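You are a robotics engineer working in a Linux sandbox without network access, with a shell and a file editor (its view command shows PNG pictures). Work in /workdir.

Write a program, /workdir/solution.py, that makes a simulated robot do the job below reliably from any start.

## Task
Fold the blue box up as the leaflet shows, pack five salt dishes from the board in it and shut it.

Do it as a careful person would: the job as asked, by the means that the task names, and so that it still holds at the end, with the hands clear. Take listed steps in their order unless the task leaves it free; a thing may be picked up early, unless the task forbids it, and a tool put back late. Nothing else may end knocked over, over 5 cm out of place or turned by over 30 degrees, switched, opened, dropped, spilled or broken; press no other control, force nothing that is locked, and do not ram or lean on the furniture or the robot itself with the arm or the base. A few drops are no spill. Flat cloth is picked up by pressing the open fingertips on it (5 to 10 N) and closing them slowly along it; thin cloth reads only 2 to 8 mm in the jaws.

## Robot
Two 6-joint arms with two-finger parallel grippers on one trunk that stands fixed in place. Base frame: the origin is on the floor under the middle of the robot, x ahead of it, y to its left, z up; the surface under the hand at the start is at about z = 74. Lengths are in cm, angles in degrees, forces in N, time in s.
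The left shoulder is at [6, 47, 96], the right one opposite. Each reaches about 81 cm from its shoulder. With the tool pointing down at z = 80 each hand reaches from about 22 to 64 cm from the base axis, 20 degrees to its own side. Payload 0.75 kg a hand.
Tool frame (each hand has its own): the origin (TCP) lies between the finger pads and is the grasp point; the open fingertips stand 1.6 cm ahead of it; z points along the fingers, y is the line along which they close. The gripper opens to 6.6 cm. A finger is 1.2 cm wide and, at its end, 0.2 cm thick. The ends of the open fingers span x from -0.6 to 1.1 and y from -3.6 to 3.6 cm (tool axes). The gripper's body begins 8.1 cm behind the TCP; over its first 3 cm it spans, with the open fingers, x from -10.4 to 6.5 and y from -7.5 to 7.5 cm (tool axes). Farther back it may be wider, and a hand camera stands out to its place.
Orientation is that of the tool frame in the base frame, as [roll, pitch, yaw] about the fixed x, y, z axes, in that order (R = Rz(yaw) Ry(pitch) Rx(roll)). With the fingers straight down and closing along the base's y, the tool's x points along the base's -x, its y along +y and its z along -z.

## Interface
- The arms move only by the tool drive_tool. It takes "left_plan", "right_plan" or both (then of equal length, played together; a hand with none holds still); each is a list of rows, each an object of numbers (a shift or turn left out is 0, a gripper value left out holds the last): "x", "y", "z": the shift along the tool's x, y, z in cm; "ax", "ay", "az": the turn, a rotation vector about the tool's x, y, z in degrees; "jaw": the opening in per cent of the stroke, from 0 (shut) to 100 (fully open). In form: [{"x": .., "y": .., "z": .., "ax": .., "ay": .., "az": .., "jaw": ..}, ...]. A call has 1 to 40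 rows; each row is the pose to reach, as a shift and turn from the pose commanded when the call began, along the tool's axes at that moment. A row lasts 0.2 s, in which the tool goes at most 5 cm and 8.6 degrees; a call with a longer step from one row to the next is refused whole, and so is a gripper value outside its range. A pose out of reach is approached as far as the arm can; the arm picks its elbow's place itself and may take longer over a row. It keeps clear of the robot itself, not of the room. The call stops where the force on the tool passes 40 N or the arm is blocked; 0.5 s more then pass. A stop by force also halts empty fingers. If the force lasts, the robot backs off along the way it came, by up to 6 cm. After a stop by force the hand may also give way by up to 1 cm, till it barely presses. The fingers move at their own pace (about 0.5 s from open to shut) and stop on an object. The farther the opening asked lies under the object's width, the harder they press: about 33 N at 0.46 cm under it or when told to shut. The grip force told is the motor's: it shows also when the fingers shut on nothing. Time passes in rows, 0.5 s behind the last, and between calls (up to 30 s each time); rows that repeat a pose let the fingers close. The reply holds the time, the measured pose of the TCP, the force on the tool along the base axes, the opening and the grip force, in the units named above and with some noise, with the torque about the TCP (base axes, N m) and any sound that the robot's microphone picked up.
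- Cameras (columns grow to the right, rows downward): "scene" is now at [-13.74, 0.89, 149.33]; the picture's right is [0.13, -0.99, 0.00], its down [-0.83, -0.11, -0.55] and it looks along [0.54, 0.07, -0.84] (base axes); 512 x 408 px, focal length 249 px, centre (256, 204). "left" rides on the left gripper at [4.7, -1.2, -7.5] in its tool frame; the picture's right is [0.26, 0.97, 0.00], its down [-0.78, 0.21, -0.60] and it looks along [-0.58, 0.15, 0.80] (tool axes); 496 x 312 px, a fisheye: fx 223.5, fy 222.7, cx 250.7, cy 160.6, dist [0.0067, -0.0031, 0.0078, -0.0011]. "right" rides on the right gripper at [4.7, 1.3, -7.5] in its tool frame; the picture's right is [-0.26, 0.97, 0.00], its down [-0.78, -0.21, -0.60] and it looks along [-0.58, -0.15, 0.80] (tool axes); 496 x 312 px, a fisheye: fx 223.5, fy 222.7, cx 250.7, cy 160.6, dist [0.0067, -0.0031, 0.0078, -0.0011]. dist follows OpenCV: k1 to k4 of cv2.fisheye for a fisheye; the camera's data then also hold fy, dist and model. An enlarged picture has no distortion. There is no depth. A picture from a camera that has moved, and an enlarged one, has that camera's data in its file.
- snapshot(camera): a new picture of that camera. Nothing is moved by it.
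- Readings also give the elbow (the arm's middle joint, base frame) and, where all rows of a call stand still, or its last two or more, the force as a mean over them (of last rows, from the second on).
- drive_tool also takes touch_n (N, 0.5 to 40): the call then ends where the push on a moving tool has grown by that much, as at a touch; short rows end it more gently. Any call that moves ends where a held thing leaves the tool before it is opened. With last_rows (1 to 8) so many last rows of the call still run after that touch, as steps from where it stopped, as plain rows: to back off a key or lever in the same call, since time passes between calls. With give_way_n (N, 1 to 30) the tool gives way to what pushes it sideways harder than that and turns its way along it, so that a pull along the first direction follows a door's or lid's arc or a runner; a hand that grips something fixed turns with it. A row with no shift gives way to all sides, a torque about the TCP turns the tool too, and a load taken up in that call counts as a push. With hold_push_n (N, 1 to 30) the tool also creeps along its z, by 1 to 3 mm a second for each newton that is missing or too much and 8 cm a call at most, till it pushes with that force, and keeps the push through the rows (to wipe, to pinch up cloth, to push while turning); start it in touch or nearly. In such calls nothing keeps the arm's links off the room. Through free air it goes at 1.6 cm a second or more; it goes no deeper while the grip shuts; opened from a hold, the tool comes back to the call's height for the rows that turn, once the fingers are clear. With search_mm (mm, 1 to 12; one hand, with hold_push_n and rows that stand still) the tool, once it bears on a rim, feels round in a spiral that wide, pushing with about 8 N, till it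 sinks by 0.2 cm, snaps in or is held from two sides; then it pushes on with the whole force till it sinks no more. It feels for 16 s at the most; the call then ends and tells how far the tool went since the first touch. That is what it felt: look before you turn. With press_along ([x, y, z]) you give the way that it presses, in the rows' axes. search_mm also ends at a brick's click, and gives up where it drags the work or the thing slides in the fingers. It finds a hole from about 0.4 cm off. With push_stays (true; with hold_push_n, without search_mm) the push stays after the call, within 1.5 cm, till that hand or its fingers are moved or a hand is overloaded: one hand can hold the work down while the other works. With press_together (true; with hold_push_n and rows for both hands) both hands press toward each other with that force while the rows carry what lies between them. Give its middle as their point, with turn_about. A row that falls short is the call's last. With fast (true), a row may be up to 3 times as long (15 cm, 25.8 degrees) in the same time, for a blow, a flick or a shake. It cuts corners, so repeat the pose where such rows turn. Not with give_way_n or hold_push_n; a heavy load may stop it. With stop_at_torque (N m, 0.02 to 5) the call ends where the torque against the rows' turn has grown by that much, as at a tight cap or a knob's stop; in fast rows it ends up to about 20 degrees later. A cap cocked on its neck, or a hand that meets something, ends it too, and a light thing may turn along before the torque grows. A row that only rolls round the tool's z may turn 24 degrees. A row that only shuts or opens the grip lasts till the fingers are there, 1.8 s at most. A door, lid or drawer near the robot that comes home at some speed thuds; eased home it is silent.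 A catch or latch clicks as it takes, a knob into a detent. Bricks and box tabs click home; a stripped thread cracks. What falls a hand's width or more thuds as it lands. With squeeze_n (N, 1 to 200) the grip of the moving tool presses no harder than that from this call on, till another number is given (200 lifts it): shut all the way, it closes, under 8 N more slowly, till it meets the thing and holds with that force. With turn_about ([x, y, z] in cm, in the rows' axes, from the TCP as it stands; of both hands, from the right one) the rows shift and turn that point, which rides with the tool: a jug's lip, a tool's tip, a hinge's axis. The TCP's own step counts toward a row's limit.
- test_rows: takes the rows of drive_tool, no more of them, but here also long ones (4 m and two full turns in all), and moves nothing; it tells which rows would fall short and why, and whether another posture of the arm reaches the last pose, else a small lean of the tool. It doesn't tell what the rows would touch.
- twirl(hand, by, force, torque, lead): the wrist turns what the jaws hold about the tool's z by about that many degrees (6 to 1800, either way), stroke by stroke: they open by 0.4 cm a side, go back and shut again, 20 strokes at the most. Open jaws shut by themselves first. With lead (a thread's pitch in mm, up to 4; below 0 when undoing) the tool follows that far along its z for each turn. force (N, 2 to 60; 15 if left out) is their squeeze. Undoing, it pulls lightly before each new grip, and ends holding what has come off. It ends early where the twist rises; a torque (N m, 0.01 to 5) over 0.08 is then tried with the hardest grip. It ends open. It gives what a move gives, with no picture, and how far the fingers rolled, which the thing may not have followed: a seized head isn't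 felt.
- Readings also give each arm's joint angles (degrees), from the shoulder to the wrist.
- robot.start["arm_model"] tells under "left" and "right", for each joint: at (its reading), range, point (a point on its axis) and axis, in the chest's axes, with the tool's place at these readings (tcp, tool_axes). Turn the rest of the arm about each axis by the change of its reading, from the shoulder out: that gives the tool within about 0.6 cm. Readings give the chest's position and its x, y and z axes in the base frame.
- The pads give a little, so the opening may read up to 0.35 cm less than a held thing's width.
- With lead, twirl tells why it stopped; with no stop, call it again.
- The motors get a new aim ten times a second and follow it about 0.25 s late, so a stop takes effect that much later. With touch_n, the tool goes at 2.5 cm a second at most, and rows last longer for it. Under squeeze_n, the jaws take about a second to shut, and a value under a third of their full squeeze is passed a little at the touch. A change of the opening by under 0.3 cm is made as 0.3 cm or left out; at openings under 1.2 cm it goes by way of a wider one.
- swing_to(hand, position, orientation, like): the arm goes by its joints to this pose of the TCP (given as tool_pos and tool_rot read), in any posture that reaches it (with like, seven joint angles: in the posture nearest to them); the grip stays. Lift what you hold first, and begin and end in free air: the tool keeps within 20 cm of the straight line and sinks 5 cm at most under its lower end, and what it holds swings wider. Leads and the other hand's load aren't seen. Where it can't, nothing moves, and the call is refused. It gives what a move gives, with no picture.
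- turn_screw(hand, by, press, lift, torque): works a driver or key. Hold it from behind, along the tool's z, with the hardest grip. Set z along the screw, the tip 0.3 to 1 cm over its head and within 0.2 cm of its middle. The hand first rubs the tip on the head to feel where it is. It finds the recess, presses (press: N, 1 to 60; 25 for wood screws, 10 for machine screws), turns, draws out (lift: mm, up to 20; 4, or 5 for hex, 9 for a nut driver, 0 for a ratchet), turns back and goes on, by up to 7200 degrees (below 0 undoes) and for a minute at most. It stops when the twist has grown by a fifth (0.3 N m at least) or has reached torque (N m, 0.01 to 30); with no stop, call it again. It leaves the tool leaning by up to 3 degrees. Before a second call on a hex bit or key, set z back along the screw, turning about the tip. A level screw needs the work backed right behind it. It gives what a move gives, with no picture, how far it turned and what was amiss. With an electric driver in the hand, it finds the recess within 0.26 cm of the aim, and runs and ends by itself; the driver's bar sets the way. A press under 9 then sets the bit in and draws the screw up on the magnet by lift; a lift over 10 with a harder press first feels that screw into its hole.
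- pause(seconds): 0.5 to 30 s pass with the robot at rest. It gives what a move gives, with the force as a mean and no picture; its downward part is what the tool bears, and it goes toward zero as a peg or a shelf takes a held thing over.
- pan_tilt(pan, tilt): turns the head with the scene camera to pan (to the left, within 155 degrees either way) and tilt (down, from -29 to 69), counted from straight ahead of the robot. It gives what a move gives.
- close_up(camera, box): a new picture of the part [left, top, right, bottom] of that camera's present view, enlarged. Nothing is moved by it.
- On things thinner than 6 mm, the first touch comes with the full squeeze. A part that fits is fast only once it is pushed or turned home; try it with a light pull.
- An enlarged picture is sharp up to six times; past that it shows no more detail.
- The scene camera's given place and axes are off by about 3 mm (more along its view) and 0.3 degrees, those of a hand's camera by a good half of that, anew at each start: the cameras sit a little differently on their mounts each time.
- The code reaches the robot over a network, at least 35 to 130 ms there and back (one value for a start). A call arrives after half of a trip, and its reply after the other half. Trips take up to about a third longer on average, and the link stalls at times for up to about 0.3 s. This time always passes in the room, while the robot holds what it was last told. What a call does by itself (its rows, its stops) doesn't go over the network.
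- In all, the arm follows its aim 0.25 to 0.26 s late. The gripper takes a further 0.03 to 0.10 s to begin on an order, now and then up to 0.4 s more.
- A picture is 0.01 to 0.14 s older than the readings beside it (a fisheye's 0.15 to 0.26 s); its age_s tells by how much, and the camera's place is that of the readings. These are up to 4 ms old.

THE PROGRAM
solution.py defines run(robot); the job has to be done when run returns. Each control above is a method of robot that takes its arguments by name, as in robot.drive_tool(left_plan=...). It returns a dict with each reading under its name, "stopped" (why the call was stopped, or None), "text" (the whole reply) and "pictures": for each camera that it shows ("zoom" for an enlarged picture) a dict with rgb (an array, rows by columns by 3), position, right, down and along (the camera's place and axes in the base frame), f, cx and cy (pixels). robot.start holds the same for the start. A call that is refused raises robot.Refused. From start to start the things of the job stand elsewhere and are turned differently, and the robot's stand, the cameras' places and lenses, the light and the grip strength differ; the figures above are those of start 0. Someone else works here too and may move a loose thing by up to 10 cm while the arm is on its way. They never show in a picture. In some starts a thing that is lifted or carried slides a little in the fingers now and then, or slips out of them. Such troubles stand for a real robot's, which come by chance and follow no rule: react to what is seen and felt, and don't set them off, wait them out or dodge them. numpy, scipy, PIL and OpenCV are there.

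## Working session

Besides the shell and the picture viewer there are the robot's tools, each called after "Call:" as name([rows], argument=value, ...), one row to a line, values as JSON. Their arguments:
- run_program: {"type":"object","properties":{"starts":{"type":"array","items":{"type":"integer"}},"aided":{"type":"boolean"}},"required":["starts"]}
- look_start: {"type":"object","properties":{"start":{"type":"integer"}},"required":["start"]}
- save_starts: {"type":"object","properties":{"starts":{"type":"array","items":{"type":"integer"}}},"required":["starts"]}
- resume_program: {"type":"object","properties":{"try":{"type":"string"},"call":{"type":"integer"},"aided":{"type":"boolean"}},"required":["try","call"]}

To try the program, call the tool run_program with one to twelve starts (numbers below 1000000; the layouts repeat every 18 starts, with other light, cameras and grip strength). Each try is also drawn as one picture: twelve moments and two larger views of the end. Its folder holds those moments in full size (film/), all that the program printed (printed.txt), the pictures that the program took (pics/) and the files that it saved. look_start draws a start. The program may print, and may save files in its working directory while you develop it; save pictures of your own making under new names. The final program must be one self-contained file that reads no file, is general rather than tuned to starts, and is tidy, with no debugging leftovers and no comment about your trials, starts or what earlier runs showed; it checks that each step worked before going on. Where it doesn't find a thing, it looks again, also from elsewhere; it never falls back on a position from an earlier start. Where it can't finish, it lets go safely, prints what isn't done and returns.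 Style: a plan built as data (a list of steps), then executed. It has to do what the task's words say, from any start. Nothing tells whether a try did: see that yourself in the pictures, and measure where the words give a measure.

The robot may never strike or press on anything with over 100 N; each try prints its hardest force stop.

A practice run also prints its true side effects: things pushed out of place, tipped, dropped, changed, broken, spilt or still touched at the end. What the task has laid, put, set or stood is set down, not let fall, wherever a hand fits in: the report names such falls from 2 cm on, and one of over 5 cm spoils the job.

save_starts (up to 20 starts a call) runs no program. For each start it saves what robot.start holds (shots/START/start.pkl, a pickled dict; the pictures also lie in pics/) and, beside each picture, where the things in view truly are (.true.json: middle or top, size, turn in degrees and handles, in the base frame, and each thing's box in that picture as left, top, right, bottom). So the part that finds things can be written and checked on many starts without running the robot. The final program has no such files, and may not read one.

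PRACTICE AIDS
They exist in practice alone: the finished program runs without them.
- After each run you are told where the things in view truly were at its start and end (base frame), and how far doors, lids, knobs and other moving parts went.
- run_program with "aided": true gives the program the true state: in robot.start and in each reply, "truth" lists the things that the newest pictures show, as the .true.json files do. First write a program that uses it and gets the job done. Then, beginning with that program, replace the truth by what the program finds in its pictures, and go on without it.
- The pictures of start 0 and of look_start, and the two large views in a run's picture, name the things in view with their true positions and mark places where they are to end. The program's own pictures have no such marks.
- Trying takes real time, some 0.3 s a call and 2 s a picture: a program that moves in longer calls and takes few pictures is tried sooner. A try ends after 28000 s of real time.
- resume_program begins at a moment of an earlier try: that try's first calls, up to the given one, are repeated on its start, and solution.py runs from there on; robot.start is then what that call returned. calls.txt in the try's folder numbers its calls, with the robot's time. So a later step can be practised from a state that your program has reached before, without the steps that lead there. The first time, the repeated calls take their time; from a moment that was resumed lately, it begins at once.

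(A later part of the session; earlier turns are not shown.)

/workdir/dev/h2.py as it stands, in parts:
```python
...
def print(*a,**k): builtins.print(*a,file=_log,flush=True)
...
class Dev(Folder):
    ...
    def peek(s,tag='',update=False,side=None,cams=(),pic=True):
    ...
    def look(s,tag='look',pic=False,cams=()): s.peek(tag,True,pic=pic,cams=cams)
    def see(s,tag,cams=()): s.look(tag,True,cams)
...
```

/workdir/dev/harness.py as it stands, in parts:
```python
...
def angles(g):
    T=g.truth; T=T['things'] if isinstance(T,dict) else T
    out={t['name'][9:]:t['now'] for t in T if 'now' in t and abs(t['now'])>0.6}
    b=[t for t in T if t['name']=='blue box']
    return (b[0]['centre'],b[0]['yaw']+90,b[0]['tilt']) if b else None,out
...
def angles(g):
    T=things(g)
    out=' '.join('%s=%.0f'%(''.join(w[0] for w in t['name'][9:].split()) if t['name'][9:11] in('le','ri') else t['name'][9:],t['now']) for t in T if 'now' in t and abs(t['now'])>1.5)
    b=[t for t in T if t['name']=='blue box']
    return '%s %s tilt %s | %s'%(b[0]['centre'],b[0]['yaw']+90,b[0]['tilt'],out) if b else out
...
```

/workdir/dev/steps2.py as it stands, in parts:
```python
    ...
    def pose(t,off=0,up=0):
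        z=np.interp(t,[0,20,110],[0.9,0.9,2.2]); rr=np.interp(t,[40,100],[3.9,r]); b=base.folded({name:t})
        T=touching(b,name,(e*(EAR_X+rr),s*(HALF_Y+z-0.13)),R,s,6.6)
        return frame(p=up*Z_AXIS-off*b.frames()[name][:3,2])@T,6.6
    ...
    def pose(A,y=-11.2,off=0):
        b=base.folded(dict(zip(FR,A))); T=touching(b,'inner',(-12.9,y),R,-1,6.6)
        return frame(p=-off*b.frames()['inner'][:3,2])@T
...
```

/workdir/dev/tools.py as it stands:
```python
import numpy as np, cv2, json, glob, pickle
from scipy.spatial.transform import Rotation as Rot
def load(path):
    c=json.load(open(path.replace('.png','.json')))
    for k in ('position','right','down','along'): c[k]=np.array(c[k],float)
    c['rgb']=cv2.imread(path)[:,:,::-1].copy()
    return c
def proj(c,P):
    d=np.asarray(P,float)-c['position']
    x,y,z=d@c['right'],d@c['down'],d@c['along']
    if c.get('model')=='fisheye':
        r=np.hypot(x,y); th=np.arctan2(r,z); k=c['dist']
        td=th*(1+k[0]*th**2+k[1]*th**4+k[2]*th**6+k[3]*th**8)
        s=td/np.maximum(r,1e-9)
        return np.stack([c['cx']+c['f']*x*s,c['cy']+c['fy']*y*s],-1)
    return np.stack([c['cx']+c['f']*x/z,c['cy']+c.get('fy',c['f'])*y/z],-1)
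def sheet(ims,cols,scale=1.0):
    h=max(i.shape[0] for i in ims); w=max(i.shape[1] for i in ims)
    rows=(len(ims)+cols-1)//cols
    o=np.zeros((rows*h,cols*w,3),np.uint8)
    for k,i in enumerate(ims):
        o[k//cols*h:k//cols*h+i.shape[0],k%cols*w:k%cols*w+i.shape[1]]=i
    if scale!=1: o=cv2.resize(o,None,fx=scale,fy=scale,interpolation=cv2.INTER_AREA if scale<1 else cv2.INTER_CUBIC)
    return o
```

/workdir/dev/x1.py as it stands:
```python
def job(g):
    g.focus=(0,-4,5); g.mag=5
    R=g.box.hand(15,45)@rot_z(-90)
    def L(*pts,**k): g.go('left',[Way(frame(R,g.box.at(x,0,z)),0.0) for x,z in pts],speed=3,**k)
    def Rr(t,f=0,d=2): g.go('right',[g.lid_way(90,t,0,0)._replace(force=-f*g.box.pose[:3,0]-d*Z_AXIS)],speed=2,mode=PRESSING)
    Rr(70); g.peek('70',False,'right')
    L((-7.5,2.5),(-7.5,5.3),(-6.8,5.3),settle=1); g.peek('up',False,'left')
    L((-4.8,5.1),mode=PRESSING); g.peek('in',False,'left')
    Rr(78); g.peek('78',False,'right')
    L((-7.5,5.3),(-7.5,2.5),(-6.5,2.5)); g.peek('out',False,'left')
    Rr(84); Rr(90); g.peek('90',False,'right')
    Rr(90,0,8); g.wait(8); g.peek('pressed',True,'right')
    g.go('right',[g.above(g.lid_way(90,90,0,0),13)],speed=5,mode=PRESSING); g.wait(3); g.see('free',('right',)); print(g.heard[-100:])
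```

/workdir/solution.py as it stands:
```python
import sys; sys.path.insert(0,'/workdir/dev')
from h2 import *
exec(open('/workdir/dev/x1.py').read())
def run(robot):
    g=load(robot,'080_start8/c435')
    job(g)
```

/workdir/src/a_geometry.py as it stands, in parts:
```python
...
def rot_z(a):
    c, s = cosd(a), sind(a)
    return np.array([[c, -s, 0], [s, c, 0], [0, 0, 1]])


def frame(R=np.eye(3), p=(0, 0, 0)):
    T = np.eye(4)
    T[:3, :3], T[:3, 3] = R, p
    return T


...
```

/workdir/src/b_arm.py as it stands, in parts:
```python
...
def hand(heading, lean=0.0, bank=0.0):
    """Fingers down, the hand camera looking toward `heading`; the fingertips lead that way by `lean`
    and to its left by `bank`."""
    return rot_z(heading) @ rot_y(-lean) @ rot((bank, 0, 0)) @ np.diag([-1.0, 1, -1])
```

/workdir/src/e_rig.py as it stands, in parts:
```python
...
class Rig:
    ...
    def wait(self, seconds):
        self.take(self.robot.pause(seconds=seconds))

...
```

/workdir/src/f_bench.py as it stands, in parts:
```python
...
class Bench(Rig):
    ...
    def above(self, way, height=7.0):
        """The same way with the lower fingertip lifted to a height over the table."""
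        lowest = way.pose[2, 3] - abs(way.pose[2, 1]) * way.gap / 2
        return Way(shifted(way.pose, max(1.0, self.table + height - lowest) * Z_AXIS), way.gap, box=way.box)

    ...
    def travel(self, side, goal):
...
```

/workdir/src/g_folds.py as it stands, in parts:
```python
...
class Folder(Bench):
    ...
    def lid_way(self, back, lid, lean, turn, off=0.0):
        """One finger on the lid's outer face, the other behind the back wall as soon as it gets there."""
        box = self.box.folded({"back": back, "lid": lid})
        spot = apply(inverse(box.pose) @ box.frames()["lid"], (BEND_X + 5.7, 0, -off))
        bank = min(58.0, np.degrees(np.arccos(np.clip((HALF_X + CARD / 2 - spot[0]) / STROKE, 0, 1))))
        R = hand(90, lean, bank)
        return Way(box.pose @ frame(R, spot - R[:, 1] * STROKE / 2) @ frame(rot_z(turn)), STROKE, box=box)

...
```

View /workdir/v/leaf.png

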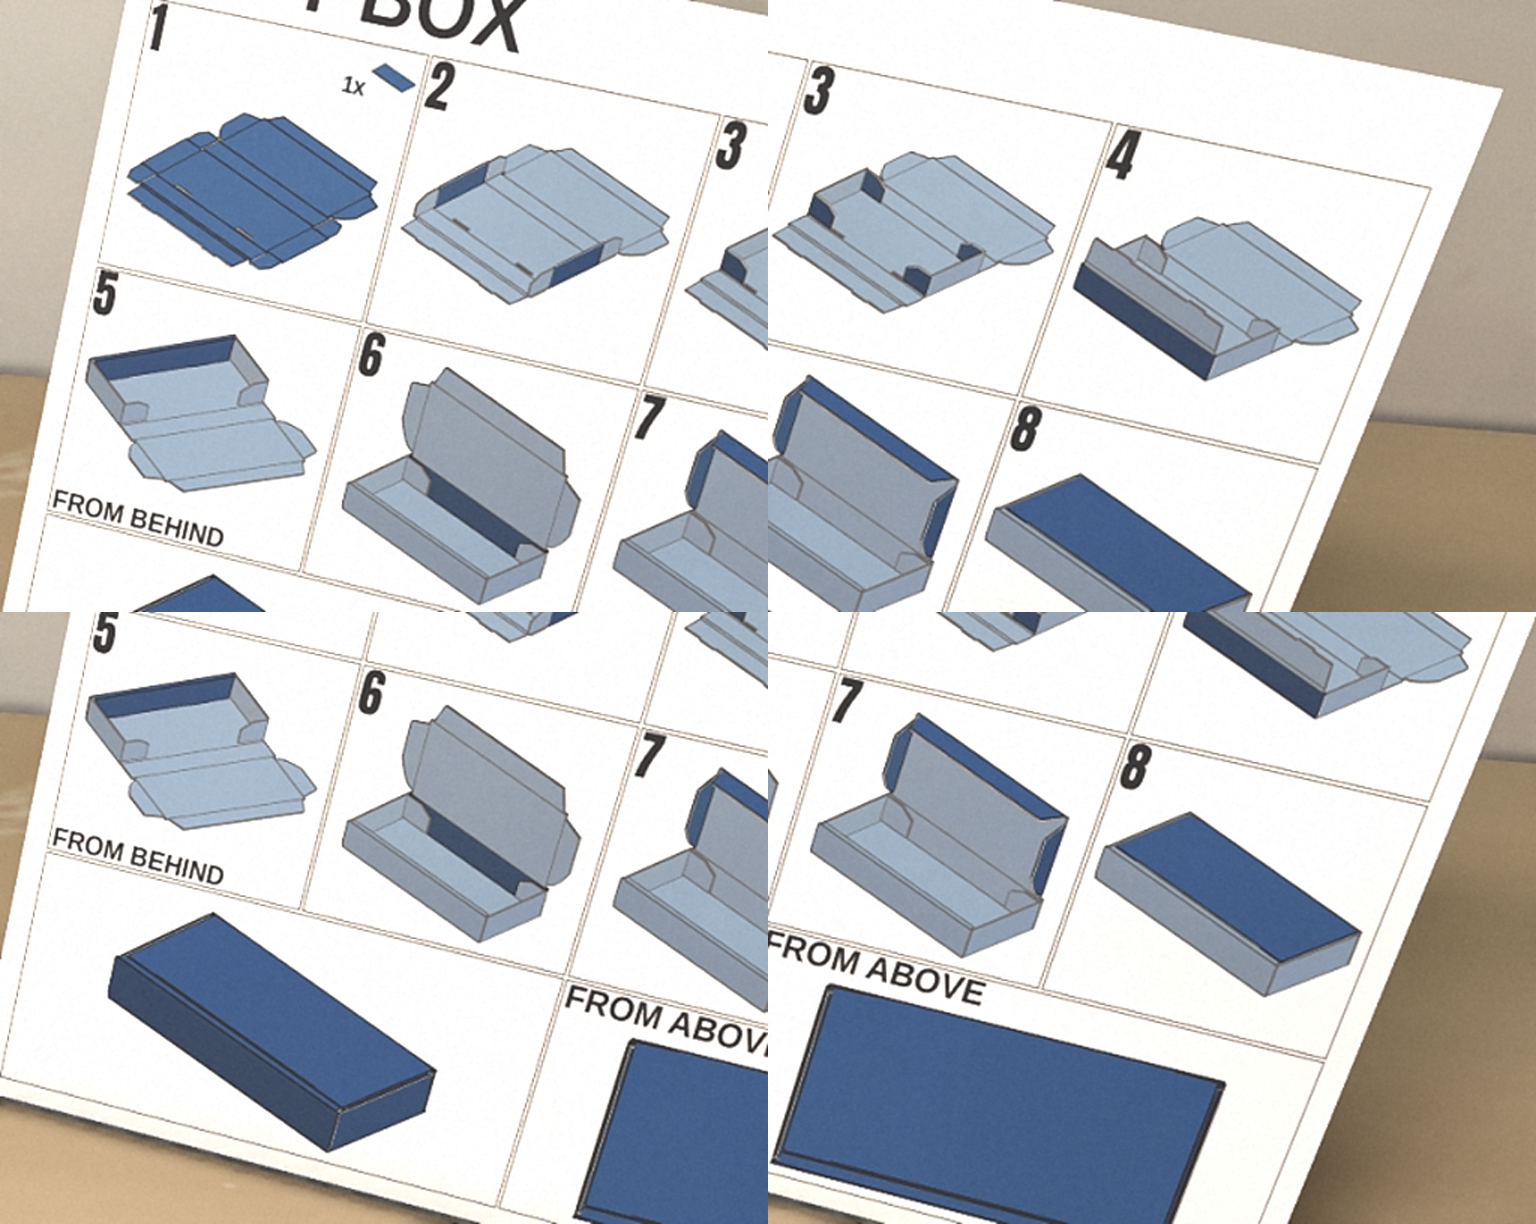

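```bash
cd /workdir; ls runs | tail -12; ls runs/081*; cat runs/081*/log.txt; cat runs/080*/log.txt; cat runs/079*/log.txt; cat dev/sheet.py dev/fake.py dev/why.py dev/lib.py; cat /tmp/t.py
```

```text
070_start8
071_start8
072_start8
073_start8
074_start8
075_start8
076_start8
077_start8
078_start8
079_start8
080_start8
081_start8
c437.pkl
c440.pkl
c442.pkl
c444.pkl
c446.pkl
c449.pkl
c452.pkl
c456.pkl
calls.txt
film
film.png
log.txt
p01.png
p02.png
p03.png
p04.png
p05.png
p06.png
p07.png
p08.png
pics
printed.txt
solution.py
[437] 70 [37.2, -11.4] 266 tilt 0 | front=89 top=91 inner=88 back=90 lid=70 tuck=92 rs=90 rbe=90 rw=88 tip [ 3.59 -0.1   4.15] F [-12.  -6.   6.] gap 6.59
[440] up [37.3, -11.4] 266 tilt 0 | rfe=90 tip [-6.55  0.15  6.2 ] F [  9. -13. -10.] gap 0.00
[442] in [37.3, -11.4] 266 tilt 0 | tuck=109 ls=90 tip [-4.92 -0.05  4.76] F [-9. 14.  6.] gap 0.00
[444] 78 [37.4, -11.5] 266 tilt 0 | lid=76 tip [3.65 0.2  3.77] F [-11. -10.   9.] gap 6.59
[446] out [37.5, -11.5] 266 tilt 0 | tuck=96 tip [-6.59 -0.06  2.2 ] F [-7. 13.  7.] gap 0.00
[449] 90 [37.5, -11.5] 266 tilt 0 | lid=89 tuck=92 tip [3.49 0.25 2.67] F [-10.  -9.   8.] gap 6.59
[452] pressed [37.3, -11.6] 266 tilt 0 | lid=93 lw=89 tip [3.54 0.1  2.24] F [-1. -2.  9.] gap 6.59
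[456] free [37.2, -11.7] 267 tilt 0 | back=52 lid=55
 click, click
[427] over [37.0, -11.5] 266 tilt 0 | front=89 top=91 inner=88 back=70 lid=67 tuck=155 rs=90 rfe=90 rw=88 tip [-1.28 -2.76  8.52] F [  7.   0. -16.] gap 0.00
[429] out [37.1, -11.5] 267 tilt 0 | back=73 tuck=92
[-3.27  0.    8.75]
[433] lower 60 [37.1, -11.3] 266 tilt 0 | back=91 lid=60 rbe=90 tip [ 3.59 -0.44  4.83] F [-12. -12.   7.] gap 6.59
[435] lower 68 [37.1, -11.3] 266 tilt 0 | lid=68 tip [ 3.46 -0.35  4.3 ] F [-11. -12.   7.] gap 6.59
[437] lower 74 [37.1, -11.3] 266 tilt 0 | lid=72 tip [ 3.3  -0.27  4.01] F [-13. -14.   9.] gap 6.59
[439] lower 80 [37.2, -11.2] 266 tilt 0 | rbe=98 tip [ 3.15 -0.1   4.03] F [-12. -16.  16.] gap 6.53
NOTE 440 stopped in row 3 (right hand): the force on the tool passed its limit at 40 N (the reading []
NOTE 442 stopped in row 6 (right hand): the force on the tool passed its limit at 40 N (the reading []
NOTE 444 stopped in row 12 (right hand): the force on the tool passed its limit at 40 N (the readin []
[421] look [37.0, -13.3] 260 tilt 0 | front=89 top=91 inner=88 back=83 lid=68 tuck=53 lbe=89 lw=89 rbe=89 rw=88
[-6.   -0.    8.29]
[425] pushed [37.5, -13.2] 259 tilt 0 | back=80 tuck=86 tip [-4.74  0.46  7.08] F [-11.  26.   0.] gap 0.00
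[-4.55 -0.    7.57]
[428] lower [38.2, -12.1] 260 tilt 0 | back=86 lid=59 tuck=122 tip [3.74 0.55 5.03] F [-13. -14.  13.] gap 6.57
[-3.05  0.    7.42]
[431] lower [38.8, -10.7] 261 tilt 0 | lid=56 tuck=113 tip [3.83 0.38 5.23] F [-13. -12.  13.] gap 6.57
[-3.11 -0.    8.23]
[434] lower [39.4, -9.1] 262 tilt 0 | back=82 lid=53 tip [4.04 0.44 5.47] F [-12. -12.  13.] gap 6.55
[-2.44 -0.    9.17]
[437] lower [40.0, -7.2] 264 tilt 0 | back=76 tuck=110 tip [4.4  0.45 5.59] F [-14. -12.  12.] gap 6.55
[-1.56  0.   10.23]
[439] off [40.0, -6.6] 265 tilt 0 | back=73 lid=54 tuck=66 tip [ 6.24 -0.12  5.46] F [-9. -8.  8.] gap 6.59
[-2.42 -0.   12.32]
[441] down [40.6, -5.5] 266 tilt 0 | back=91 lid=81 tuck=56 lbe=90 tip [3.36 0.44 3.22] F [-13. -11.  11.] gap 6.59
[444] pressed [40.9, -4.8] 265 tilt 0 | lid=84 tuck=36 lbe=98 rbe=99 tip [3.75 0.23 2.91] F [-7. -9. 18.] gap 6.59
[448] free [40.8, -1.1] 265 tilt 0 | back=62 lid=63 tuck=54 rs=90 rbe=89
 click, click
exec(open('/workdir/dev/lib.py').read())
import glob
run=sorted(glob.glob('/workdir/runs/*'))[-1] if len(sys.argv)<2 or sys.argv[1]=='-' else '/workdir/runs/'+sys.argv[1]
f=sorted(glob.glob(run+'/p[0-9]*.png'))
if len(sys.argv)>2: f=[f[int(i)-1] for i in sys.argv[2].split(',')]
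if not f: cv2.imwrite('/workdir/v/a.png',np.zeros((8,8,3),np.uint8))
if f: cv2.imwrite('/workdir/v/a.png',sheet([cv2.imread(x) for x in f],4 if len(f)>6 else 3,0.75 if len(f)>6 else 0.9))
print(run); print(open(run+'/log.txt').read()[-6000:])
"""runs steps against a perfect robot with no physics, to try the planning"""
import sys,os; sys.path.insert(0,'/workdir/dev'); os.chdir('/tmp')
import h2
from h2 import *
h2._log=sys.stdout
class Fake(Dev):
    def drive(s,side,track,mode):
        a=s.arms[side]; path,gaps,forces=zip(*track); aims=a.aims(path,forces); rows,_=plan_rows(a,aims,gaps); assert len(rows)<=40
        a.command,a.opening,a.push,a.joints,a.gap=a.tool(aims[-1]),gaps[-1],forces[-1],path[-1],gaps[-1]; s.calls+=1; s.rows+=len(rows); return len(track)
    def wait(s,t): pass
    def peek(s,*a,**k): pass
class NoRobot: start=None; Refused=None
def fake(path):
    g=load(NoRobot,path,Fake); g.calls=g.rows=0; return g
exec(open('/workdir/dev/why.py').read())
def why(g,side,ways,other=None,touched=()):
    arm=g.arms[side]
    for k,way in enumerate(ways):
        q=arm.joints_for(way.pose)
        if q is None: print(k,'no IK'); continue
        limbs, points = arm.limbs(q), apply(way.pose, hand_points(way.gap))
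        d=dict(ease=1.5*arm.ease(q),plate=np.maximum(points[:, 0] - PLATE_EDGE, points[:, 2] - PLATE_TOP).min() - 0.7,table=points[-len(BODY):, 2].min() - g.table)
        d['things']=np.min(hand_distance(way.pose, way.gap, g.things))
        if other is not None:
            d['other']=np.min(hand_distance(way.pose, way.gap, other[0])); d['olimb']=np.min(hand_distance(way.pose, way.gap, other[1])) - LINK_RADIUS
        if way.box is not None:
            card, meant = way.box.points(touched); fingers, body = hand_distance(way.pose, way.gap, card)
            d['body']=body.min(); d['fing']=fingers[~meant].min()+(1.0 if touched else 0)
        bad={k:round(float(v),1) for k,v in d.items() if v<1}
        if bad: print(k,q.round(),bad)
class Spy(Exception): pass
def spy(g,fn,*a,variants=None,nth=0):
    """show why the nth choose of a step fails"""
    real=g.choose; n=[0]
    def choose(side,make,vs,other=None,enough=1.0):
        if n[0]<nth: n[0]+=1; return real(side,make,vs,other,enough)
        vs=list(vs)
        for v in (variants or vs[:1]):
            s=make(*v); print('variant',v); why(g,side,all_ways(s),other,s.touched)
        raise Spy
    g.choose=choose
    try: fn(*a)
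    except Spy: pass
    del g.choose
import glob as _g
for _f in sorted(_g.glob('/workdir/src/[a-y]_*.py')): exec(compile(open(_f).read(),_f,'exec'))
import pickle, json, sys, time
np.set_printoptions(suppress=True,precision=2,linewidth=200)
def sheet(ims,cols,scale=1.0):
    h=max(i.shape[0] for i in ims); w=max(i.shape[1] for i in ims)
    rows=(len(ims)+cols-1)//cols
    o=np.zeros((rows*h,cols*w,3),np.uint8)
    for k,i in enumerate(ims):
        o[k//cols*h:k//cols*h+i.shape[0],k%cols*w:k%cols*w+i.shape[1]]=i
    if scale!=1: o=cv2.resize(o,None,fx=scale,fy=scale,interpolation=cv2.INTER_AREA if scale<1 else cv2.INTER_CUBIC)
    return o
def truth_of(s):
    th={'dishes':[]}
    for c in ['scene','left','right']:
        for t in json.load(open(f'/workdir/shots/{s}/pics/000_{c}.true.json'))['things']:
            if t['name']=='salt dish':
                if t['centre'] not in th['dishes']: th['dishes'].append(t['centre'])
            else: th[t['name']]=t
    return th
def start_of(s): return pickle.load(open(f'/workdir/shots/{s}/start.pkl','rb'))
exec(open('/workdir/dev/fake.py').read()); exec(open('/workdir/dev/x1.py').read()); g=fake('080_start8/c435'); job(g); print(g.calls,g.rows)
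```

```bash
cd /workdir; cat > dev/x1.py <<'E'
def job(g):
    g.focus=(0,-4,5); g.mag=5
    g.look()
    R=g.box.hand(15,45)@rot_z(-90)
    def L(*pts,**k): g.go('left',[Way(frame(R,g.box.at(x,0,z)),0.0) for x,z in pts],speed=3,**k)
    def Rr(t,f=0,d=2,b=90): g.go('right',[g.lid_way(b,t,0,0)._replace(force=-f*g.box.pose[:3,0]-d*Z_AXIS)],speed=2,mode=PRESSING)
    g.travel('left',Way(frame(R,g.box.at(-8,0,7)),0.0)); L((-7.5,2.5),(-6.5,2.5),settle=1)
    back,lid=g.box.angles['back'],g.box.angles['lid']
    first=g.lid_way(back,lid,0,0,1.2); behind=first._replace(pose=first.pose@frame(p=(0,0,-3)))
    g.travel('right',g.above(behind,8)); g.go('right',[behind,first],settle=1)
    work=[g.lid_way(*s,0,0)._replace(force=-np.interp(s[0],(65,90),(0,5))*g.box.pose[:3,0]) for s in np.linspace((back,lid),(90,42),9)]
    g.go('right',work[:6],speed=4,mode=LOADED); g.go('right',work[6:],speed=3,mode=PRESSING); g.peek('42',True,'right')
    Rr(60,3); g.peek('60',False,'right'); Rr(69,3); g.wait(3); g.peek('69',True,'right')
    Rr(70); 
    L((-8.3,2.5),(-8.3,6.2),(-7.3,6.2),settle=1); g.peek('up',False,'left')
    L((-5.9,5.7),(-4.9,5.3),mode=PRESSING); g.peek('in',False,'left')
    Rr(78); g.peek('78',False,'right')
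    L((-7.5,5.5),(-7.5,2.5),(-6.5,2.5)); g.peek('out',False,'left')
    Rr(84); Rr(90); g.peek('90',False,'right')
    Rr(90,0,8); g.wait(8); g.peek('pressed',True,'right')
    g.go('right',[g.above(g.lid_way(90,90,0,0),13)],speed=5,mode=PRESSING); g.wait(3); g.see('free',('right',)); print(g.heard[-100:])
E
sed -i 's#080_start8/c435#076_start8/c401#' solution.py /tmp/t.py; python3 /tmp/t.py
```

```text
 click, click
19 153
```

Call:
resume_program(try="076_start8", call=401, aided=true)

```text
start 8: the program ran to its end; ended at 890 s after 39 calls; force stops 1, the hardest at 40 N; side effects: gift box front is still touched; gift box lid is still touched; picture: runs/082_start8/film.png
truly, at the start (base frame, cm): blue box middle [35.4, -13.8, 74.1], turned -86.0 degrees; salt dish middle [46.4, 22.6, 76.4], turned -100.0 degrees; blue box inside top [35.6, -13.8, 74.3], turned -86.0 degrees; salt dish middle [33.2, 17.3, 76.4], turned -100.0 degrees; salt dish middle [38.5, 24.0, 76.4], turned -100.0 degrees; salt dish middle [41.1, 15.8, 76.4], turned -100.0 degrees; salt dish middle [30.6, 25.5, 76.4], turned -100.0 degrees; board middle [37.8, 20.3, 74.6], turned -100.0 degrees; blue box left side middle [34.2, 1.3, 74.1], turned to 0.0 degrees (shut 90.0, open 0.0); blue box left back ear middle [42.3, 1.9, 74.1], turned to 0.0 degrees (shut 90.0, open 0.0); blue box left front ear middle [26.0, 0.6, 74.1], turned to 0.0 degrees (shut 90.0, open 0.0); blue box back wall middle [43.5, -13.1, 74.1], turned to -0.0 degrees (shut 90.0, open 0.0); blue box front wall middle [27.3, -14.4, 74.1], turned to -0.0 degrees (shut 90.0, open 0.0); blue box wall top middle [25.0, -14.6, 74.1], turned to -0.0 degrees (shut 90.0, open 0.0); blue box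 inner wall middle [22.8, -14.8, 74.1], turned to 0.0 degrees (shut 90.0, open 0.0); blue box left lid wing middle [50.3, 1.6, 74.1], turned to 0.0 degrees (shut 90.0, open 0.0)
truly, at the end (base frame, cm): blue box middle [37.1, -14.7, 74.1], turned 170.0 degrees; salt dish middle [46.4, 22.6, 76.4], turned -100.0 degrees; blue box inside top [37.1, -14.8, 74.3], turned 170.0 degrees; salt dish middle [33.2, 17.3, 76.4], turned -100.0 degrees; salt dish middle [38.5, 24.0, 76.4], turned -100.0 degrees; salt dish middle [41.1, 15.8, 76.4], turned -100.0 degrees; salt dish middle [30.6, 25.5, 76.4], turned -100.0 degrees; blue box lid flap middle [36.4, -18.6, 88.7], turned to 62.4 degrees (shut 90.0, open 0.0); blue box wall top middle [38.2, -8.9, 78.1], turned to 85.3 degrees (shut 90.0, open 0.0); blue box front wall middle [38.2, -8.6, 76.1], turned to 89.2 degrees (shut 90.0, open 0.0); blue box inner wall middle [38.1, -9.3, 76.2], turned to 93.6 degrees (shut 90.0, open 0.0); blue box lid middle [35.9, -21.5, 82.9], turned to 48.2 degrees (shut 90.0, open 0.0); blue box left lid wing middle [48.6, -22.4, 82.8], turned to 89.3 degrees (shut 90.0, open 0.0); blue box back wall middle [35.8, -21.8, 75.8], turned to 56.1 degrees (shut 90.0, open 0.0); blue box right side middle [24.2, -12.3, 76.1], turned to 90.4 degrees (shut 90.0, open 0.0); blue box right lid wing middle [23.6, -17.8, 82.8], turned to 88.4 degrees (shut 90.0, open 0.0)
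truly, parts that move: blue box left side turns from 90 (shut) to 0 (open) degrees: 0 at the start, 0 to 90.4 on the way, 90.4 at the end; blue box left back ear turns from 90 (shut) to 0 (open) degrees: 0 at the start, 0 to 95.9 on the way, 91.5 at the end; blue box left front ear turns from 90 (shut) to 0 (open) degrees: 0 at the start, 0 to 0 on the way, 0 at the end; blue box back wall turns from 90 (shut) to 0 (open) degrees: -0 at the start, -0 to 90.9 on the way, 56.1 at the end; blue box front wall turns from 90 (shut) to 0 (open) degrees: -0 at the start, -0 to 89.4 on the way, 89.2 at the end; blue box wall top turns from 90 (shut) to 0 (open) degrees: -0 at the start, -0 to 85.3 on the way, 85.3 at the end; blue box inner wall turns from 90 (shut) to 0 (open) degrees: 0 at the start, 0 to 93.6 on the way, 93.6 at the end; blue box left lid wing turns from 90 (shut) to 0 (open) degrees: 0 at the start, 0 to 89.4 on the way, 89.3 at the end
```

```bash
cd /workdir; python3 dev/sheet.py
```

```text
/workdir/runs/082_start8
[402] look [36.8, -14.6] 260 tilt 0 | front=89 top=85 inner=94 back=31 lid=32 tuck=67 lbe=85 lw=89 rs=90 rbe=90
[413] 42 [36.6, -14.3] 258 tilt 1 | back=91 lid=43 lbe=90 rw=88 tip [ 4.06 -0.57  5.84] F [ -4.  -9. -12.] gap 6.59
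[415] 60 [36.6, -14.3] 258 tilt 0 | lid=58 tip [ 3.72 -0.15  4.92] F [-3. -6. -8.] gap 6.59
[418] 69 [36.6, -14.3] 258 tilt 0 | lid=69 tip [ 3.49 -0.09  4.2 ] F [ -9. -11.   9.] gap 6.59
[422] up [36.8, -14.4] 258 tilt 0 |  tip [-7.24  0.07  6.17] F [  9. -11.  -8.] gap 0.00
[424] in [36.9, -14.5] 258 tilt 0 | back=89 lid=72 tuck=90 tip [-5.39  0.34  5.41] F [-9. 18.  6.] gap 0.00
[426] 78 [37.0, -14.5] 258 tilt 0 | back=91 tip [3.67 0.4  3.97] F [-14. -18.  19.] gap 6.57
[428] out [37.1, -14.3] 258 tilt 0 |  tip [-6.65  0.    2.42] F [-9. 14.  7.] gap 0.00
NOTE 430 stopped in row 2 (right hand): the force on the tool passed its limit at 40 N (the reading []
[433] 90 [37.3, -14.3] 259 tilt 0 | lid=78 tuck=65 lbe=93 rbe=94 tip [3.34 0.67 3.59] F [-13. -16.  24.] gap 6.59
[436] pressed [37.4, -14.3] 259 tilt 0 | tuck=63 lbe=92 rbe=92 tip [3.26 0.72 3.5 ] F [ -8. -12.  25.] gap 6.59
[440] free [37.1, -14.7] 260 tilt 0 | back=56 lid=48 ls=90
 click, click
```

View /workdir/v/a.png

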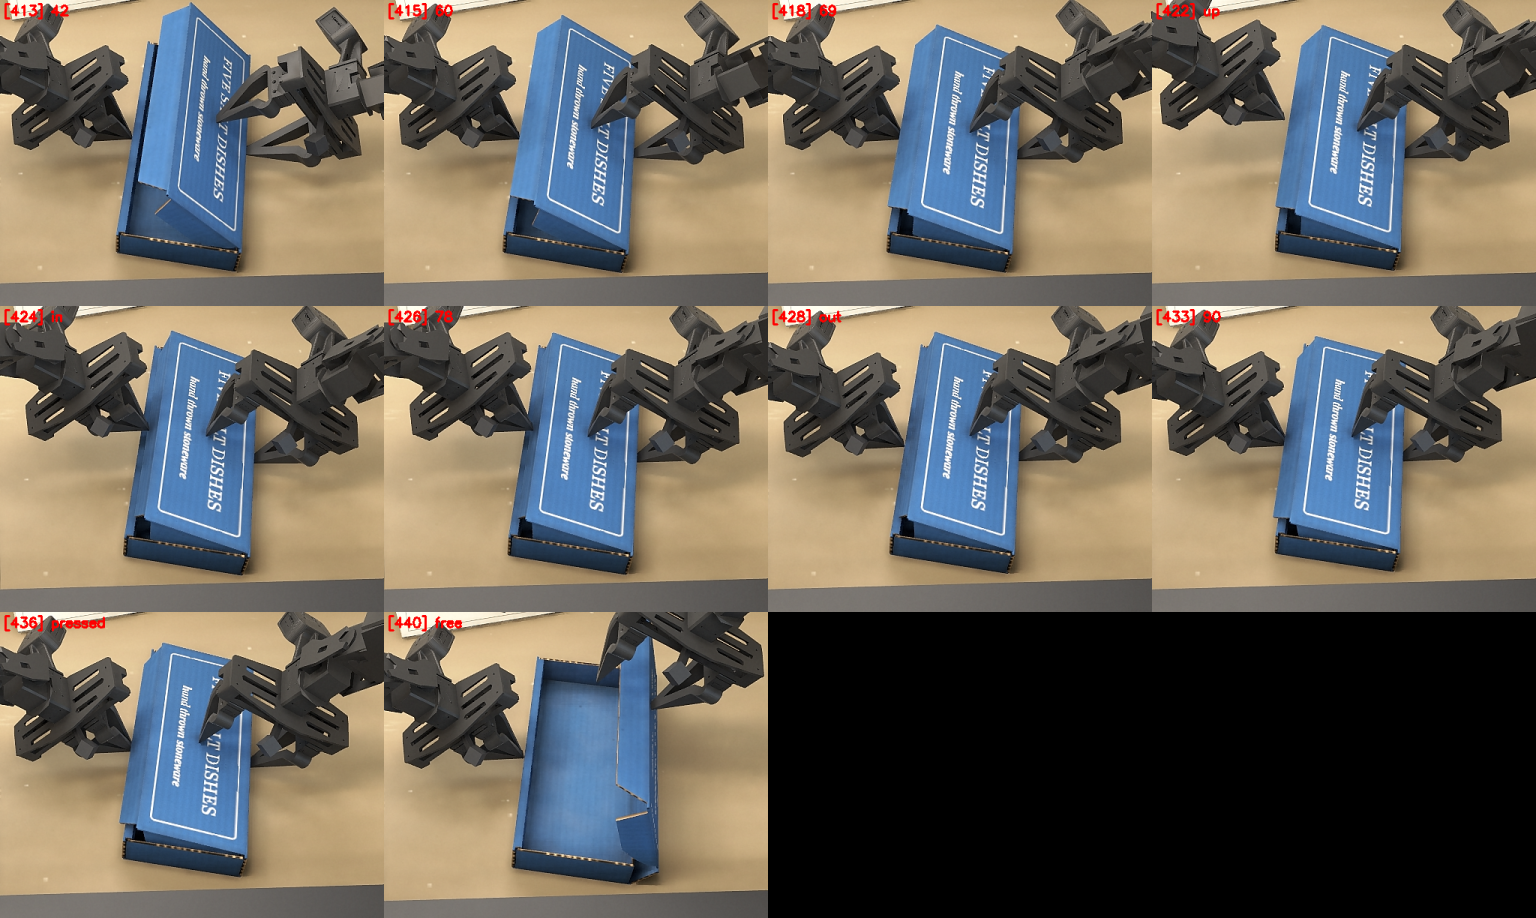

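```bash
cd /workdir; cat > dev/x1.py <<'E'
def job(g):
    g.focus=(0,-4,5); g.mag=5
    R=g.box.hand(15,45)@rot_z(-90)
    def L(*pts,f=0,**k): g.go('left',[Way(frame(R,g.box.at(x,0,z)),0.0,f*g.box.pose[:3,0]) for x,z in pts],speed=3,**k)
    def Rr(t,f=0,d=2,b=90): g.go('right',[g.lid_way(b,t,0,0)._replace(force=-f*g.box.pose[:3,0]-d*Z_AXIS)],speed=2,mode=PRESSING)
    Rr(66); 
    L((-8.3,2.5),(-8.3,6.8),(-7.3,6.8),settle=1); g.peek('up',False,'left')
    L((-5.9,6.3),(-4.4,5.9),mode=PRESSING,f=2); g.peek('in',False,'left')
    Rr(72); g.peek('72',False,'right')
    Rr(78); g.peek('78',False,'right')
    L((-7.5,5.9),(-7.5,2.5),(-6.5,2.5)); g.peek('out',False,'left')
    Rr(84); Rr(90); g.peek('90',False,'right')
    Rr(90,0,8); g.wait(8); g.peek('pressed',True,'right')
    g.go('right',[g.above(g.lid_way(90,90,0,0),13)],speed=5,mode=PRESSING); g.wait(3); g.see('free',('right',)); print(g.heard[-100:])
E
sed -i 's#076_start8/c401#082_start8/c418#' solution.py /tmp/t.py; python3 /tmp/t.py
```

```text
 click, click
10 57
```

Call:
resume_program(try="082_start8", call=418, aided=true)

```text
start 8: the program ran to its end; ended at 888 s after 21 calls; force stops 0; side effects: none; picture: runs/083_start8/film.png
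truly, at the start (base frame, cm): blue box middle [35.4, -13.8, 74.1], turned -86.0 degrees; salt dish middle [46.4, 22.6, 76.4], turned -100.0 degrees; blue box inside top [35.6, -13.8, 74.3], turned -86.0 degrees; salt dish middle [33.2, 17.3, 76.4], turned -100.0 degrees; salt dish middle [38.5, 24.0, 76.4], turned -100.0 degrees; salt dish middle [41.1, 15.8, 76.4], turned -100.0 degrees; salt dish middle [30.6, 25.5, 76.4], turned -100.0 degrees; board middle [37.8, 20.3, 74.6], turned -100.0 degrees; blue box left side middle [34.2, 1.3, 74.1], turned to 0.0 degrees (shut 90.0, open 0.0); blue box left back ear middle [42.3, 1.9, 74.1], turned to 0.0 degrees (shut 90.0, open 0.0); blue box left front ear middle [26.0, 0.6, 74.1], turned to 0.0 degrees (shut 90.0, open 0.0); blue box back wall middle [43.5, -13.1, 74.1], turned to -0.0 degrees (shut 90.0, open 0.0); blue box front wall middle [27.3, -14.4, 74.1], turned to -0.0 degrees (shut 90.0, open 0.0); blue box wall top middle [25.0, -14.6, 74.1], turned to -0.0 degrees (shut 90.0, open 0.0); blue box inner wall middle [22.8, -14.8, 74.1], turned to 0.0 degrees (shut 90.0, open 0.0); blue box left lid wing middle [50.3, 1.6, 74.1], turned to 0.0 degrees (shut 90.0, open 0.0)
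truly, at the end (base frame, cm): blue box middle [36.8, -14.5, 74.1], turned 169.0 degrees; salt dish middle [46.4, 22.6, 76.4], turned -100.0 degrees; blue box inside top [36.7, -14.6, 74.3], turned 169.0 degrees; salt dish middle [33.2, 17.3, 76.4], turned -100.0 degrees; salt dish middle [38.5, 24.0, 76.4], turned -100.0 degrees; salt dish middle [41.1, 15.8, 76.4], turned -100.0 degrees; salt dish middle [30.6, 25.5, 76.4], turned -100.0 degrees; blue box wall top middle [37.9, -8.7, 78.1], turned to 85.3 degrees (shut 90.0, open 0.0); blue box front wall middle [38.0, -8.4, 76.1], turned to 89.2 degrees (shut 90.0, open 0.0); blue box inner wall middle [37.9, -9.1, 76.2], turned to 93.6 degrees (shut 90.0, open 0.0); blue box lid flap middle [37.8, -9.5, 75.9], turned to 83.0 degrees (shut 90.0, open 0.0); blue box lid middle [36.6, -15.1, 77.7], turned to 96.4 degrees (shut 90.0, open 0.0); blue box back wall middle [35.5, -20.6, 76.1], turned to 87.0 degrees (shut 90.0, open 0.0); blue box right lid wing middle [24.2, -12.4, 76.3], turned to 87.6 degrees (shut 90.0, open 0.0); blue box right side middle [23.9, -11.8, 76.1], turned to 90.4 degrees (shut 90.0, open 0.0); blue box left lid wing middle [49.2, -17.5, 76.3], turned to 88.3 degrees (shut 90.0, open 0.0)
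truly, parts that move: blue box left side turns from 90 (shut) to 0 (open) degrees: 0 at the start, 0 to 90.4 on the way, 90.4 at the end; blue box left back ear turns from 90 (shut) to 0 (open) degrees: 0 at the start, 0 to 90 on the way, 89.3 at the end; blue box left front ear turns from 90 (shut) to 0 (open) degrees: 0 at the start, 0 to 0 on the way, 0 at the end; blue box back wall turns from 90 (shut) to 0 (open) degrees: -0 at the start, -0 to 90.6 on the way, 87 at the end; blue box front wall turns from 90 (shut) to 0 (open) degrees: -0 at the start, -0 to 89.4 on the way, 89.2 at the end; blue box wall top turns from 90 (shut) to 0 (open) degrees: -0 at the start, -0 to 85.3 on the way, 85.3 at the end; blue box inner wall turns from 90 (shut) to 0 (open) degrees: 0 at the start, 0 to 93.6 on the way, 93.6 at the end; blue box left lid wing turns from 90 (shut) to 0 (open) degrees: 0 at the start, 0 to 89.4 on the way, 88.3 at the end
```

```bash
cd /workdir; python3 dev/sheet.py
```

```text
/workdir/runs/083_start8
[421] up [36.6, -14.5] 259 tilt 0 | front=89 top=85 inner=94 back=89 lid=67 tuck=67 lbe=89 lw=89 rbe=90 rw=88 tip [-7.31  0.01  6.78] F [-9. 13.  5.] gap 0.00
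[423] in [36.7, -14.6] 258 tilt 0 | back=85 lid=72 tuck=106 tip [-4.23 -0.37  5.88] F [-9. 20.  6.] gap 0.00
[425] 72 [36.8, -14.5] 258 tilt 0 | lid=78 tuck=111 tip [3.99 0.26 4.04] F [-14. -13.  12.] gap 6.59
[427] 78 [36.9, -14.5] 259 tilt 0 | back=86 lid=80 tuck=113 tip [3.81 0.33 3.86] F [-15. -16.  15.] gap 6.59
[429] out [37.0, -14.4] 259 tilt 0 | lid=83 tuck=90 tip [-6.58 -0.04  2.51] F [-10.  13.   6.] gap 0.00
[432] 90 [37.0, -14.4] 259 tilt 0 | lid=93 tuck=86 tip [3.5  0.35 2.66] F [-9. -8.  9.] gap 6.59
[435] pressed [36.8, -14.5] 258 tilt 0 | lid=96 tuck=83 tip [3.61 0.21 2.27] F [-1. -2.  7.] gap 6.59
[439] free [36.8, -14.5] 259 tilt 0 | ls=90 rs=90
 click, click
```

View /workdir/v/a.png

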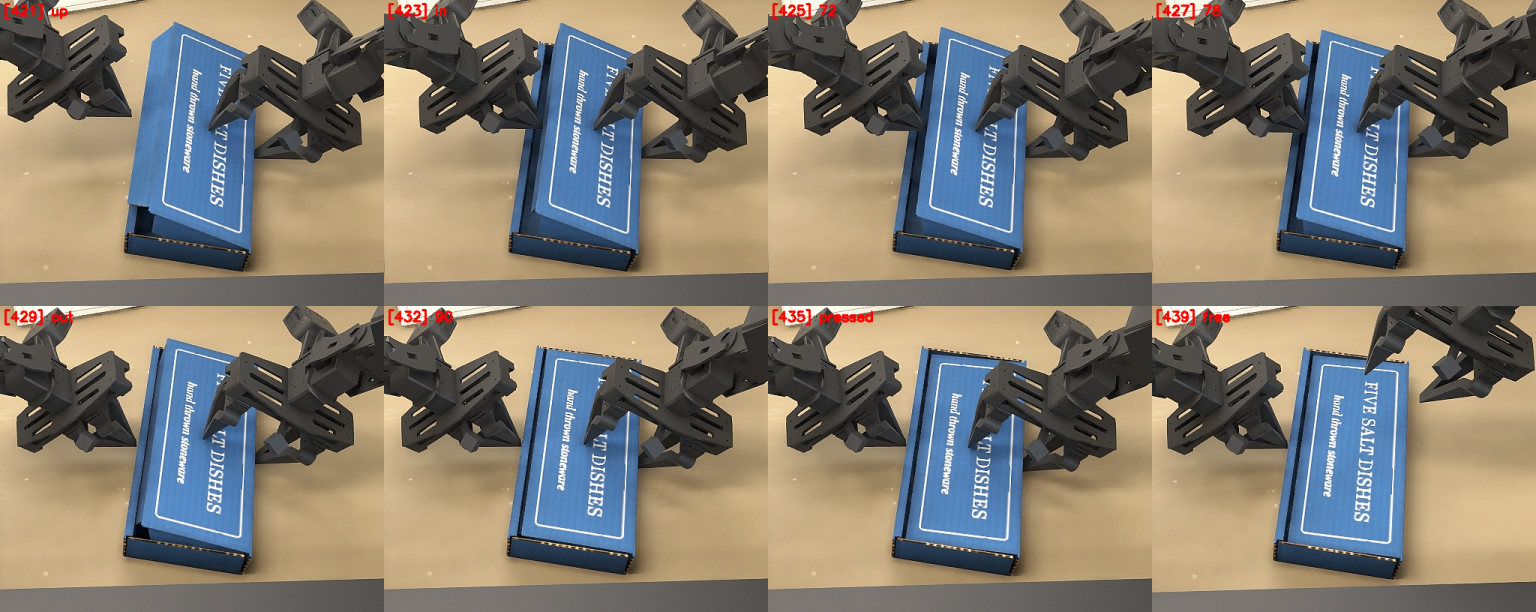

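```bash
cd /workdir; cat dev/cal1.py dev/cal2.py; ls runs/083_start8/pics | head; cat runs/083_start8/pics/$(ls runs/083_start8/pics | grep json | head -1); ls runs/007_start8; cat runs/007_start8/printed.txt | tail -30; du -sh runs; df -h /workdir | tail -1
```

```text
import sys; sys.path.insert(0,'dev')
from tools import *; from kin import *
from scipy.optimize import least_squares
from scipy.ndimage import map_coordinates
half=[(-14.37,0),(-14.37,5.45),(-14.67,5.6),(-14.67,8.8),(-14.37,8.95),(-14.37,12.5),(-10.7,12.8),(-10.08,12.8),(-10.08,13.17),None,(-10.78,13.45),(-10.78,15.8),(-8.95,16.8),(-5.85,16.8),(-5.85,17.0),(5.85,17.0),(5.85,16.8),(8.5,16.8),(10.45,15.8),(10.45,13.45),None,(10.65,13.0),(11.0,13.8),(12.2,14.8),(13.95,15.75),(19.45,15.75),(20.6,12.72),(21.25,12.72),(21.25,12.15),(24.35,11.0),(24.35,0)]
pts=[];tan=[]
for sg in(1,-1):
    for a,b in zip(half[:-1],half[1:]):
        if a is None or b is None: continue
        a=np.array([a[0],a[1]*sg]);b=np.array([b[0],b[1]*sg]);L=np.linalg.norm(b-a)
        if L<1: continue
        n=int(L/0.4); t=(b-a)/L; nr=np.array([-t[1],t[0]])*sg
        for k in range(n):
            pts.append(a+(b-a)*(0.25+(L-0.5)*(k+.5)/n)/L); tan.append(nr)
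pts=np.array(pts);nrm=np.array(tan)
def boxpose(run):
    T=pickle.load(open(run+'/cal.pkl','rb'))
    th={}
    for h,r,p in T:
        tt=r['truth']; tt=tt['things'] if isinstance(tt,dict) else tt
        for t in tt: th[t['name']]=t
    l=np.array(th['blue box left side']['centre']);r=np.array(th['blue box right side']['centre'])
    a=np.array(th['blue box left back ear']['centre'])+th['blue box left front ear']['centre']+l
    b=np.array(th['blue box right back ear']['centre'])+th['blue box right front ear']['centre']+r
    d=a-b
    return (l+r+np.array(th['blue box']['centre']))/3,np.degrees(np.arctan2(-d[0],d[1])),T
def moved(c,x,o):
    R=rv(x[3:]);d=dict(c)
    d['position']=o+R@(c['position']-o)+x[:3]
    for k in('right','down','along'): d[k]=R@c[k]
    return d
def fit(c,cen,yaw,o,x0=None):
    im=c['rgb'].astype(float); s=im.sum(2)+1
    blue=(im[...,2]-im[...,0]); dark=cv2.dilate(((im.max(2)<75)).astype(np.uint8),np.ones((5,5)))
    B=Rz(yaw); x=np.zeros(6) if x0 is None else x0.copy()
    P0=np.c_[pts,np.zeros(len(pts))]@B.T+[cen[0],cen[1],0]; N=np.c_[nrm,np.zeros(len(pts))]@B.T
    for rad in (30,22,15,10,6,4,3,3):
        cc=moved(c,x,o)
        P=P0+[0,0,74.27]
        uv=proj(cc,P);T=np.cross(N,[0,0,1]);t=proj(cc,P+0.05*T)-uv;t/=np.linalg.norm(t,axis=1)[:,None]
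        n=np.c_[-t[:,1],t[:,0]];n*=np.sign(((proj(cc,P+0.05*N)-uv)*n).sum(1))[:,None]
        k=np.arange(-rad,rad+.1,0.5)
        S=uv[:,None]+n[:,None]*k[None,:,None]-0.5
        f=lambda I,S:map_coordinates(I,[S[...,1],S[...,0]],order=1,mode='nearest')
        g=f(blue,S-n[:,None])-f(blue,S+n[:,None]); ok=(f(blue,S-2.5*n[:,None])>25)&(f(blue,S+3*n[:,None])<-15)
        g=g*ok; j=g.argmax(1); good=(g.max(1)>25)&(uv[:,0]>5)&(uv[:,0]<490)&(uv[:,1]>5)&(uv[:,1]<306)
        w=np.clip(g-0.6*g.max(1)[:,None],0,None)*(np.abs(np.arange(len(k))[None]-j[:,None])<5); off=(w*k).sum(1)/np.maximum(w.sum(1),1e-9)
        tg=uv+n*off[:,None]
        P[((cc['position']-P)*N).sum(1)>0,2]=74.13
        def res(x): return np.r_[((proj(moved(c,x,o),P[good])-tg[good])*n[good]).sum(1),x*0.1]
        x=least_squares(res,x,loss='soft_l1',f_scale=0.3+rad/10).x
    r=res(x)[:-6]
    return x,np.median(np.abs(r)),good.sum(),proj(moved(c,x,o),P),good
if __name__=='__main__':
  out=[]
  for run in sys.argv[1:]:
    cen,yaw,T=boxpose(run);print(run,cen,yaw);ims=[]
    for h,r,c in T:
        st=pickle.load(open('shots/%s/start.pkl'%run.split('start')[-1],'rb'));c0=st['pictures'][h];R0=rpy(st[h+'_tool_rot'])
        ax=lambda c:np.c_[c['right'],c['down'],c['along']]
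        Rt=Rot.from_matrix(ax(c)@ax(c0).T@R0).as_matrix();o=c['position']-Rt@R0.T@(c0['position']-st[h+'_tool_pos'])
        q=ik(h,o,Rt); r={'q':q,'p':o,'R':Rt}
        x,e,n,uv,good=fit(c,cen,yaw,o)
        print(h,np.round(q),'dp',np.round(x[:3],2),'dR',np.round(x[3:],1),'tool',np.round(Rt.T@x[3:],1),round(e,2),n)
        im=c['rgb'][:,:,::-1].copy()
        for (u,v),g in zip(uv,good): cv2.circle(im,(int(u),int(v)),0,(0,255,0) if g else (0,0,255),1)
        ims.append(im); out.append((run,h,r,x,e,n))
    cv2.imwrite('v/cal.png',sheet(ims,3))
  pickle.dump(out,open('v/calout.pkl','wb'))
import sys; sys.path.insert(0,'dev')
from tools import *; from kin import *
from scipy.optimize import least_squares
out=pickle.load(open('v/calout.pkl','rb'))
np.set_printoptions(suppress=True,precision=2,linewidth=200)
for run in sorted(set(o[0] for o in out)):
  for h in('right','left'):
    D=[o for o in out if o[0]==run and o[1]==h]
    def res(x,pr=True):
        r=[]
        for _,_,m,d,e,n in D:
            p,R=fk(h,m['q']+x[:6])
            p=p+R@x[6:9]+x[12:15];R=rv([0,0,x[15]])@R@rv(x[9:12]); p=p+np.cross([0,0,np.radians(x[15])],p-[35,-15,74])
            r.append(np.r_[(p-m['p']-d[:3])/0.05,torv(R@(rv(d[3:])@m['R']).T)/0.15])
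        r=np.array(r)
        return np.r_[r.ravel(),x[:6]/3,x[6:9]/0.17,x[9:12]/0.17,x[12:15]/0.05,x[15]/0.1] if pr else r*[.05,.05,.05,.15,.15,.15]
    s=least_squares(res,np.zeros(16));r=res(s.x,False)
    print(run,h,'dq',s.x[:6],'he',s.x[6:12],'base',s.x[12:],'\n    rms',r.std(0),'max',np.abs(r).max(0))
487_zoom.json
487_zoom.png
490_zoom.json
490_zoom.png
492_zoom.json
492_zoom.png
494_zoom.json
494_zoom.png
496_zoom.json
496_zoom.png
{"position": [-12.92, -0.25, 150.37], "right": [-0.0322, -0.9995, 0.0], "down": [-0.7521, 0.0243, -0.6586], "along": [0.6583, -0.0212, -0.7525], "f": 1042.4, "cx": 111.7, "cy": 54.7, "age_s": 0.071}cal.pkl
calls.txt
caln.pkl
film
film.png
grip.pkl
log.txt
pics
printed.txt
solution.py
saved cal call 34
3.4G	runs
/dev/vda        252G  4.8G   77G   6% /
```

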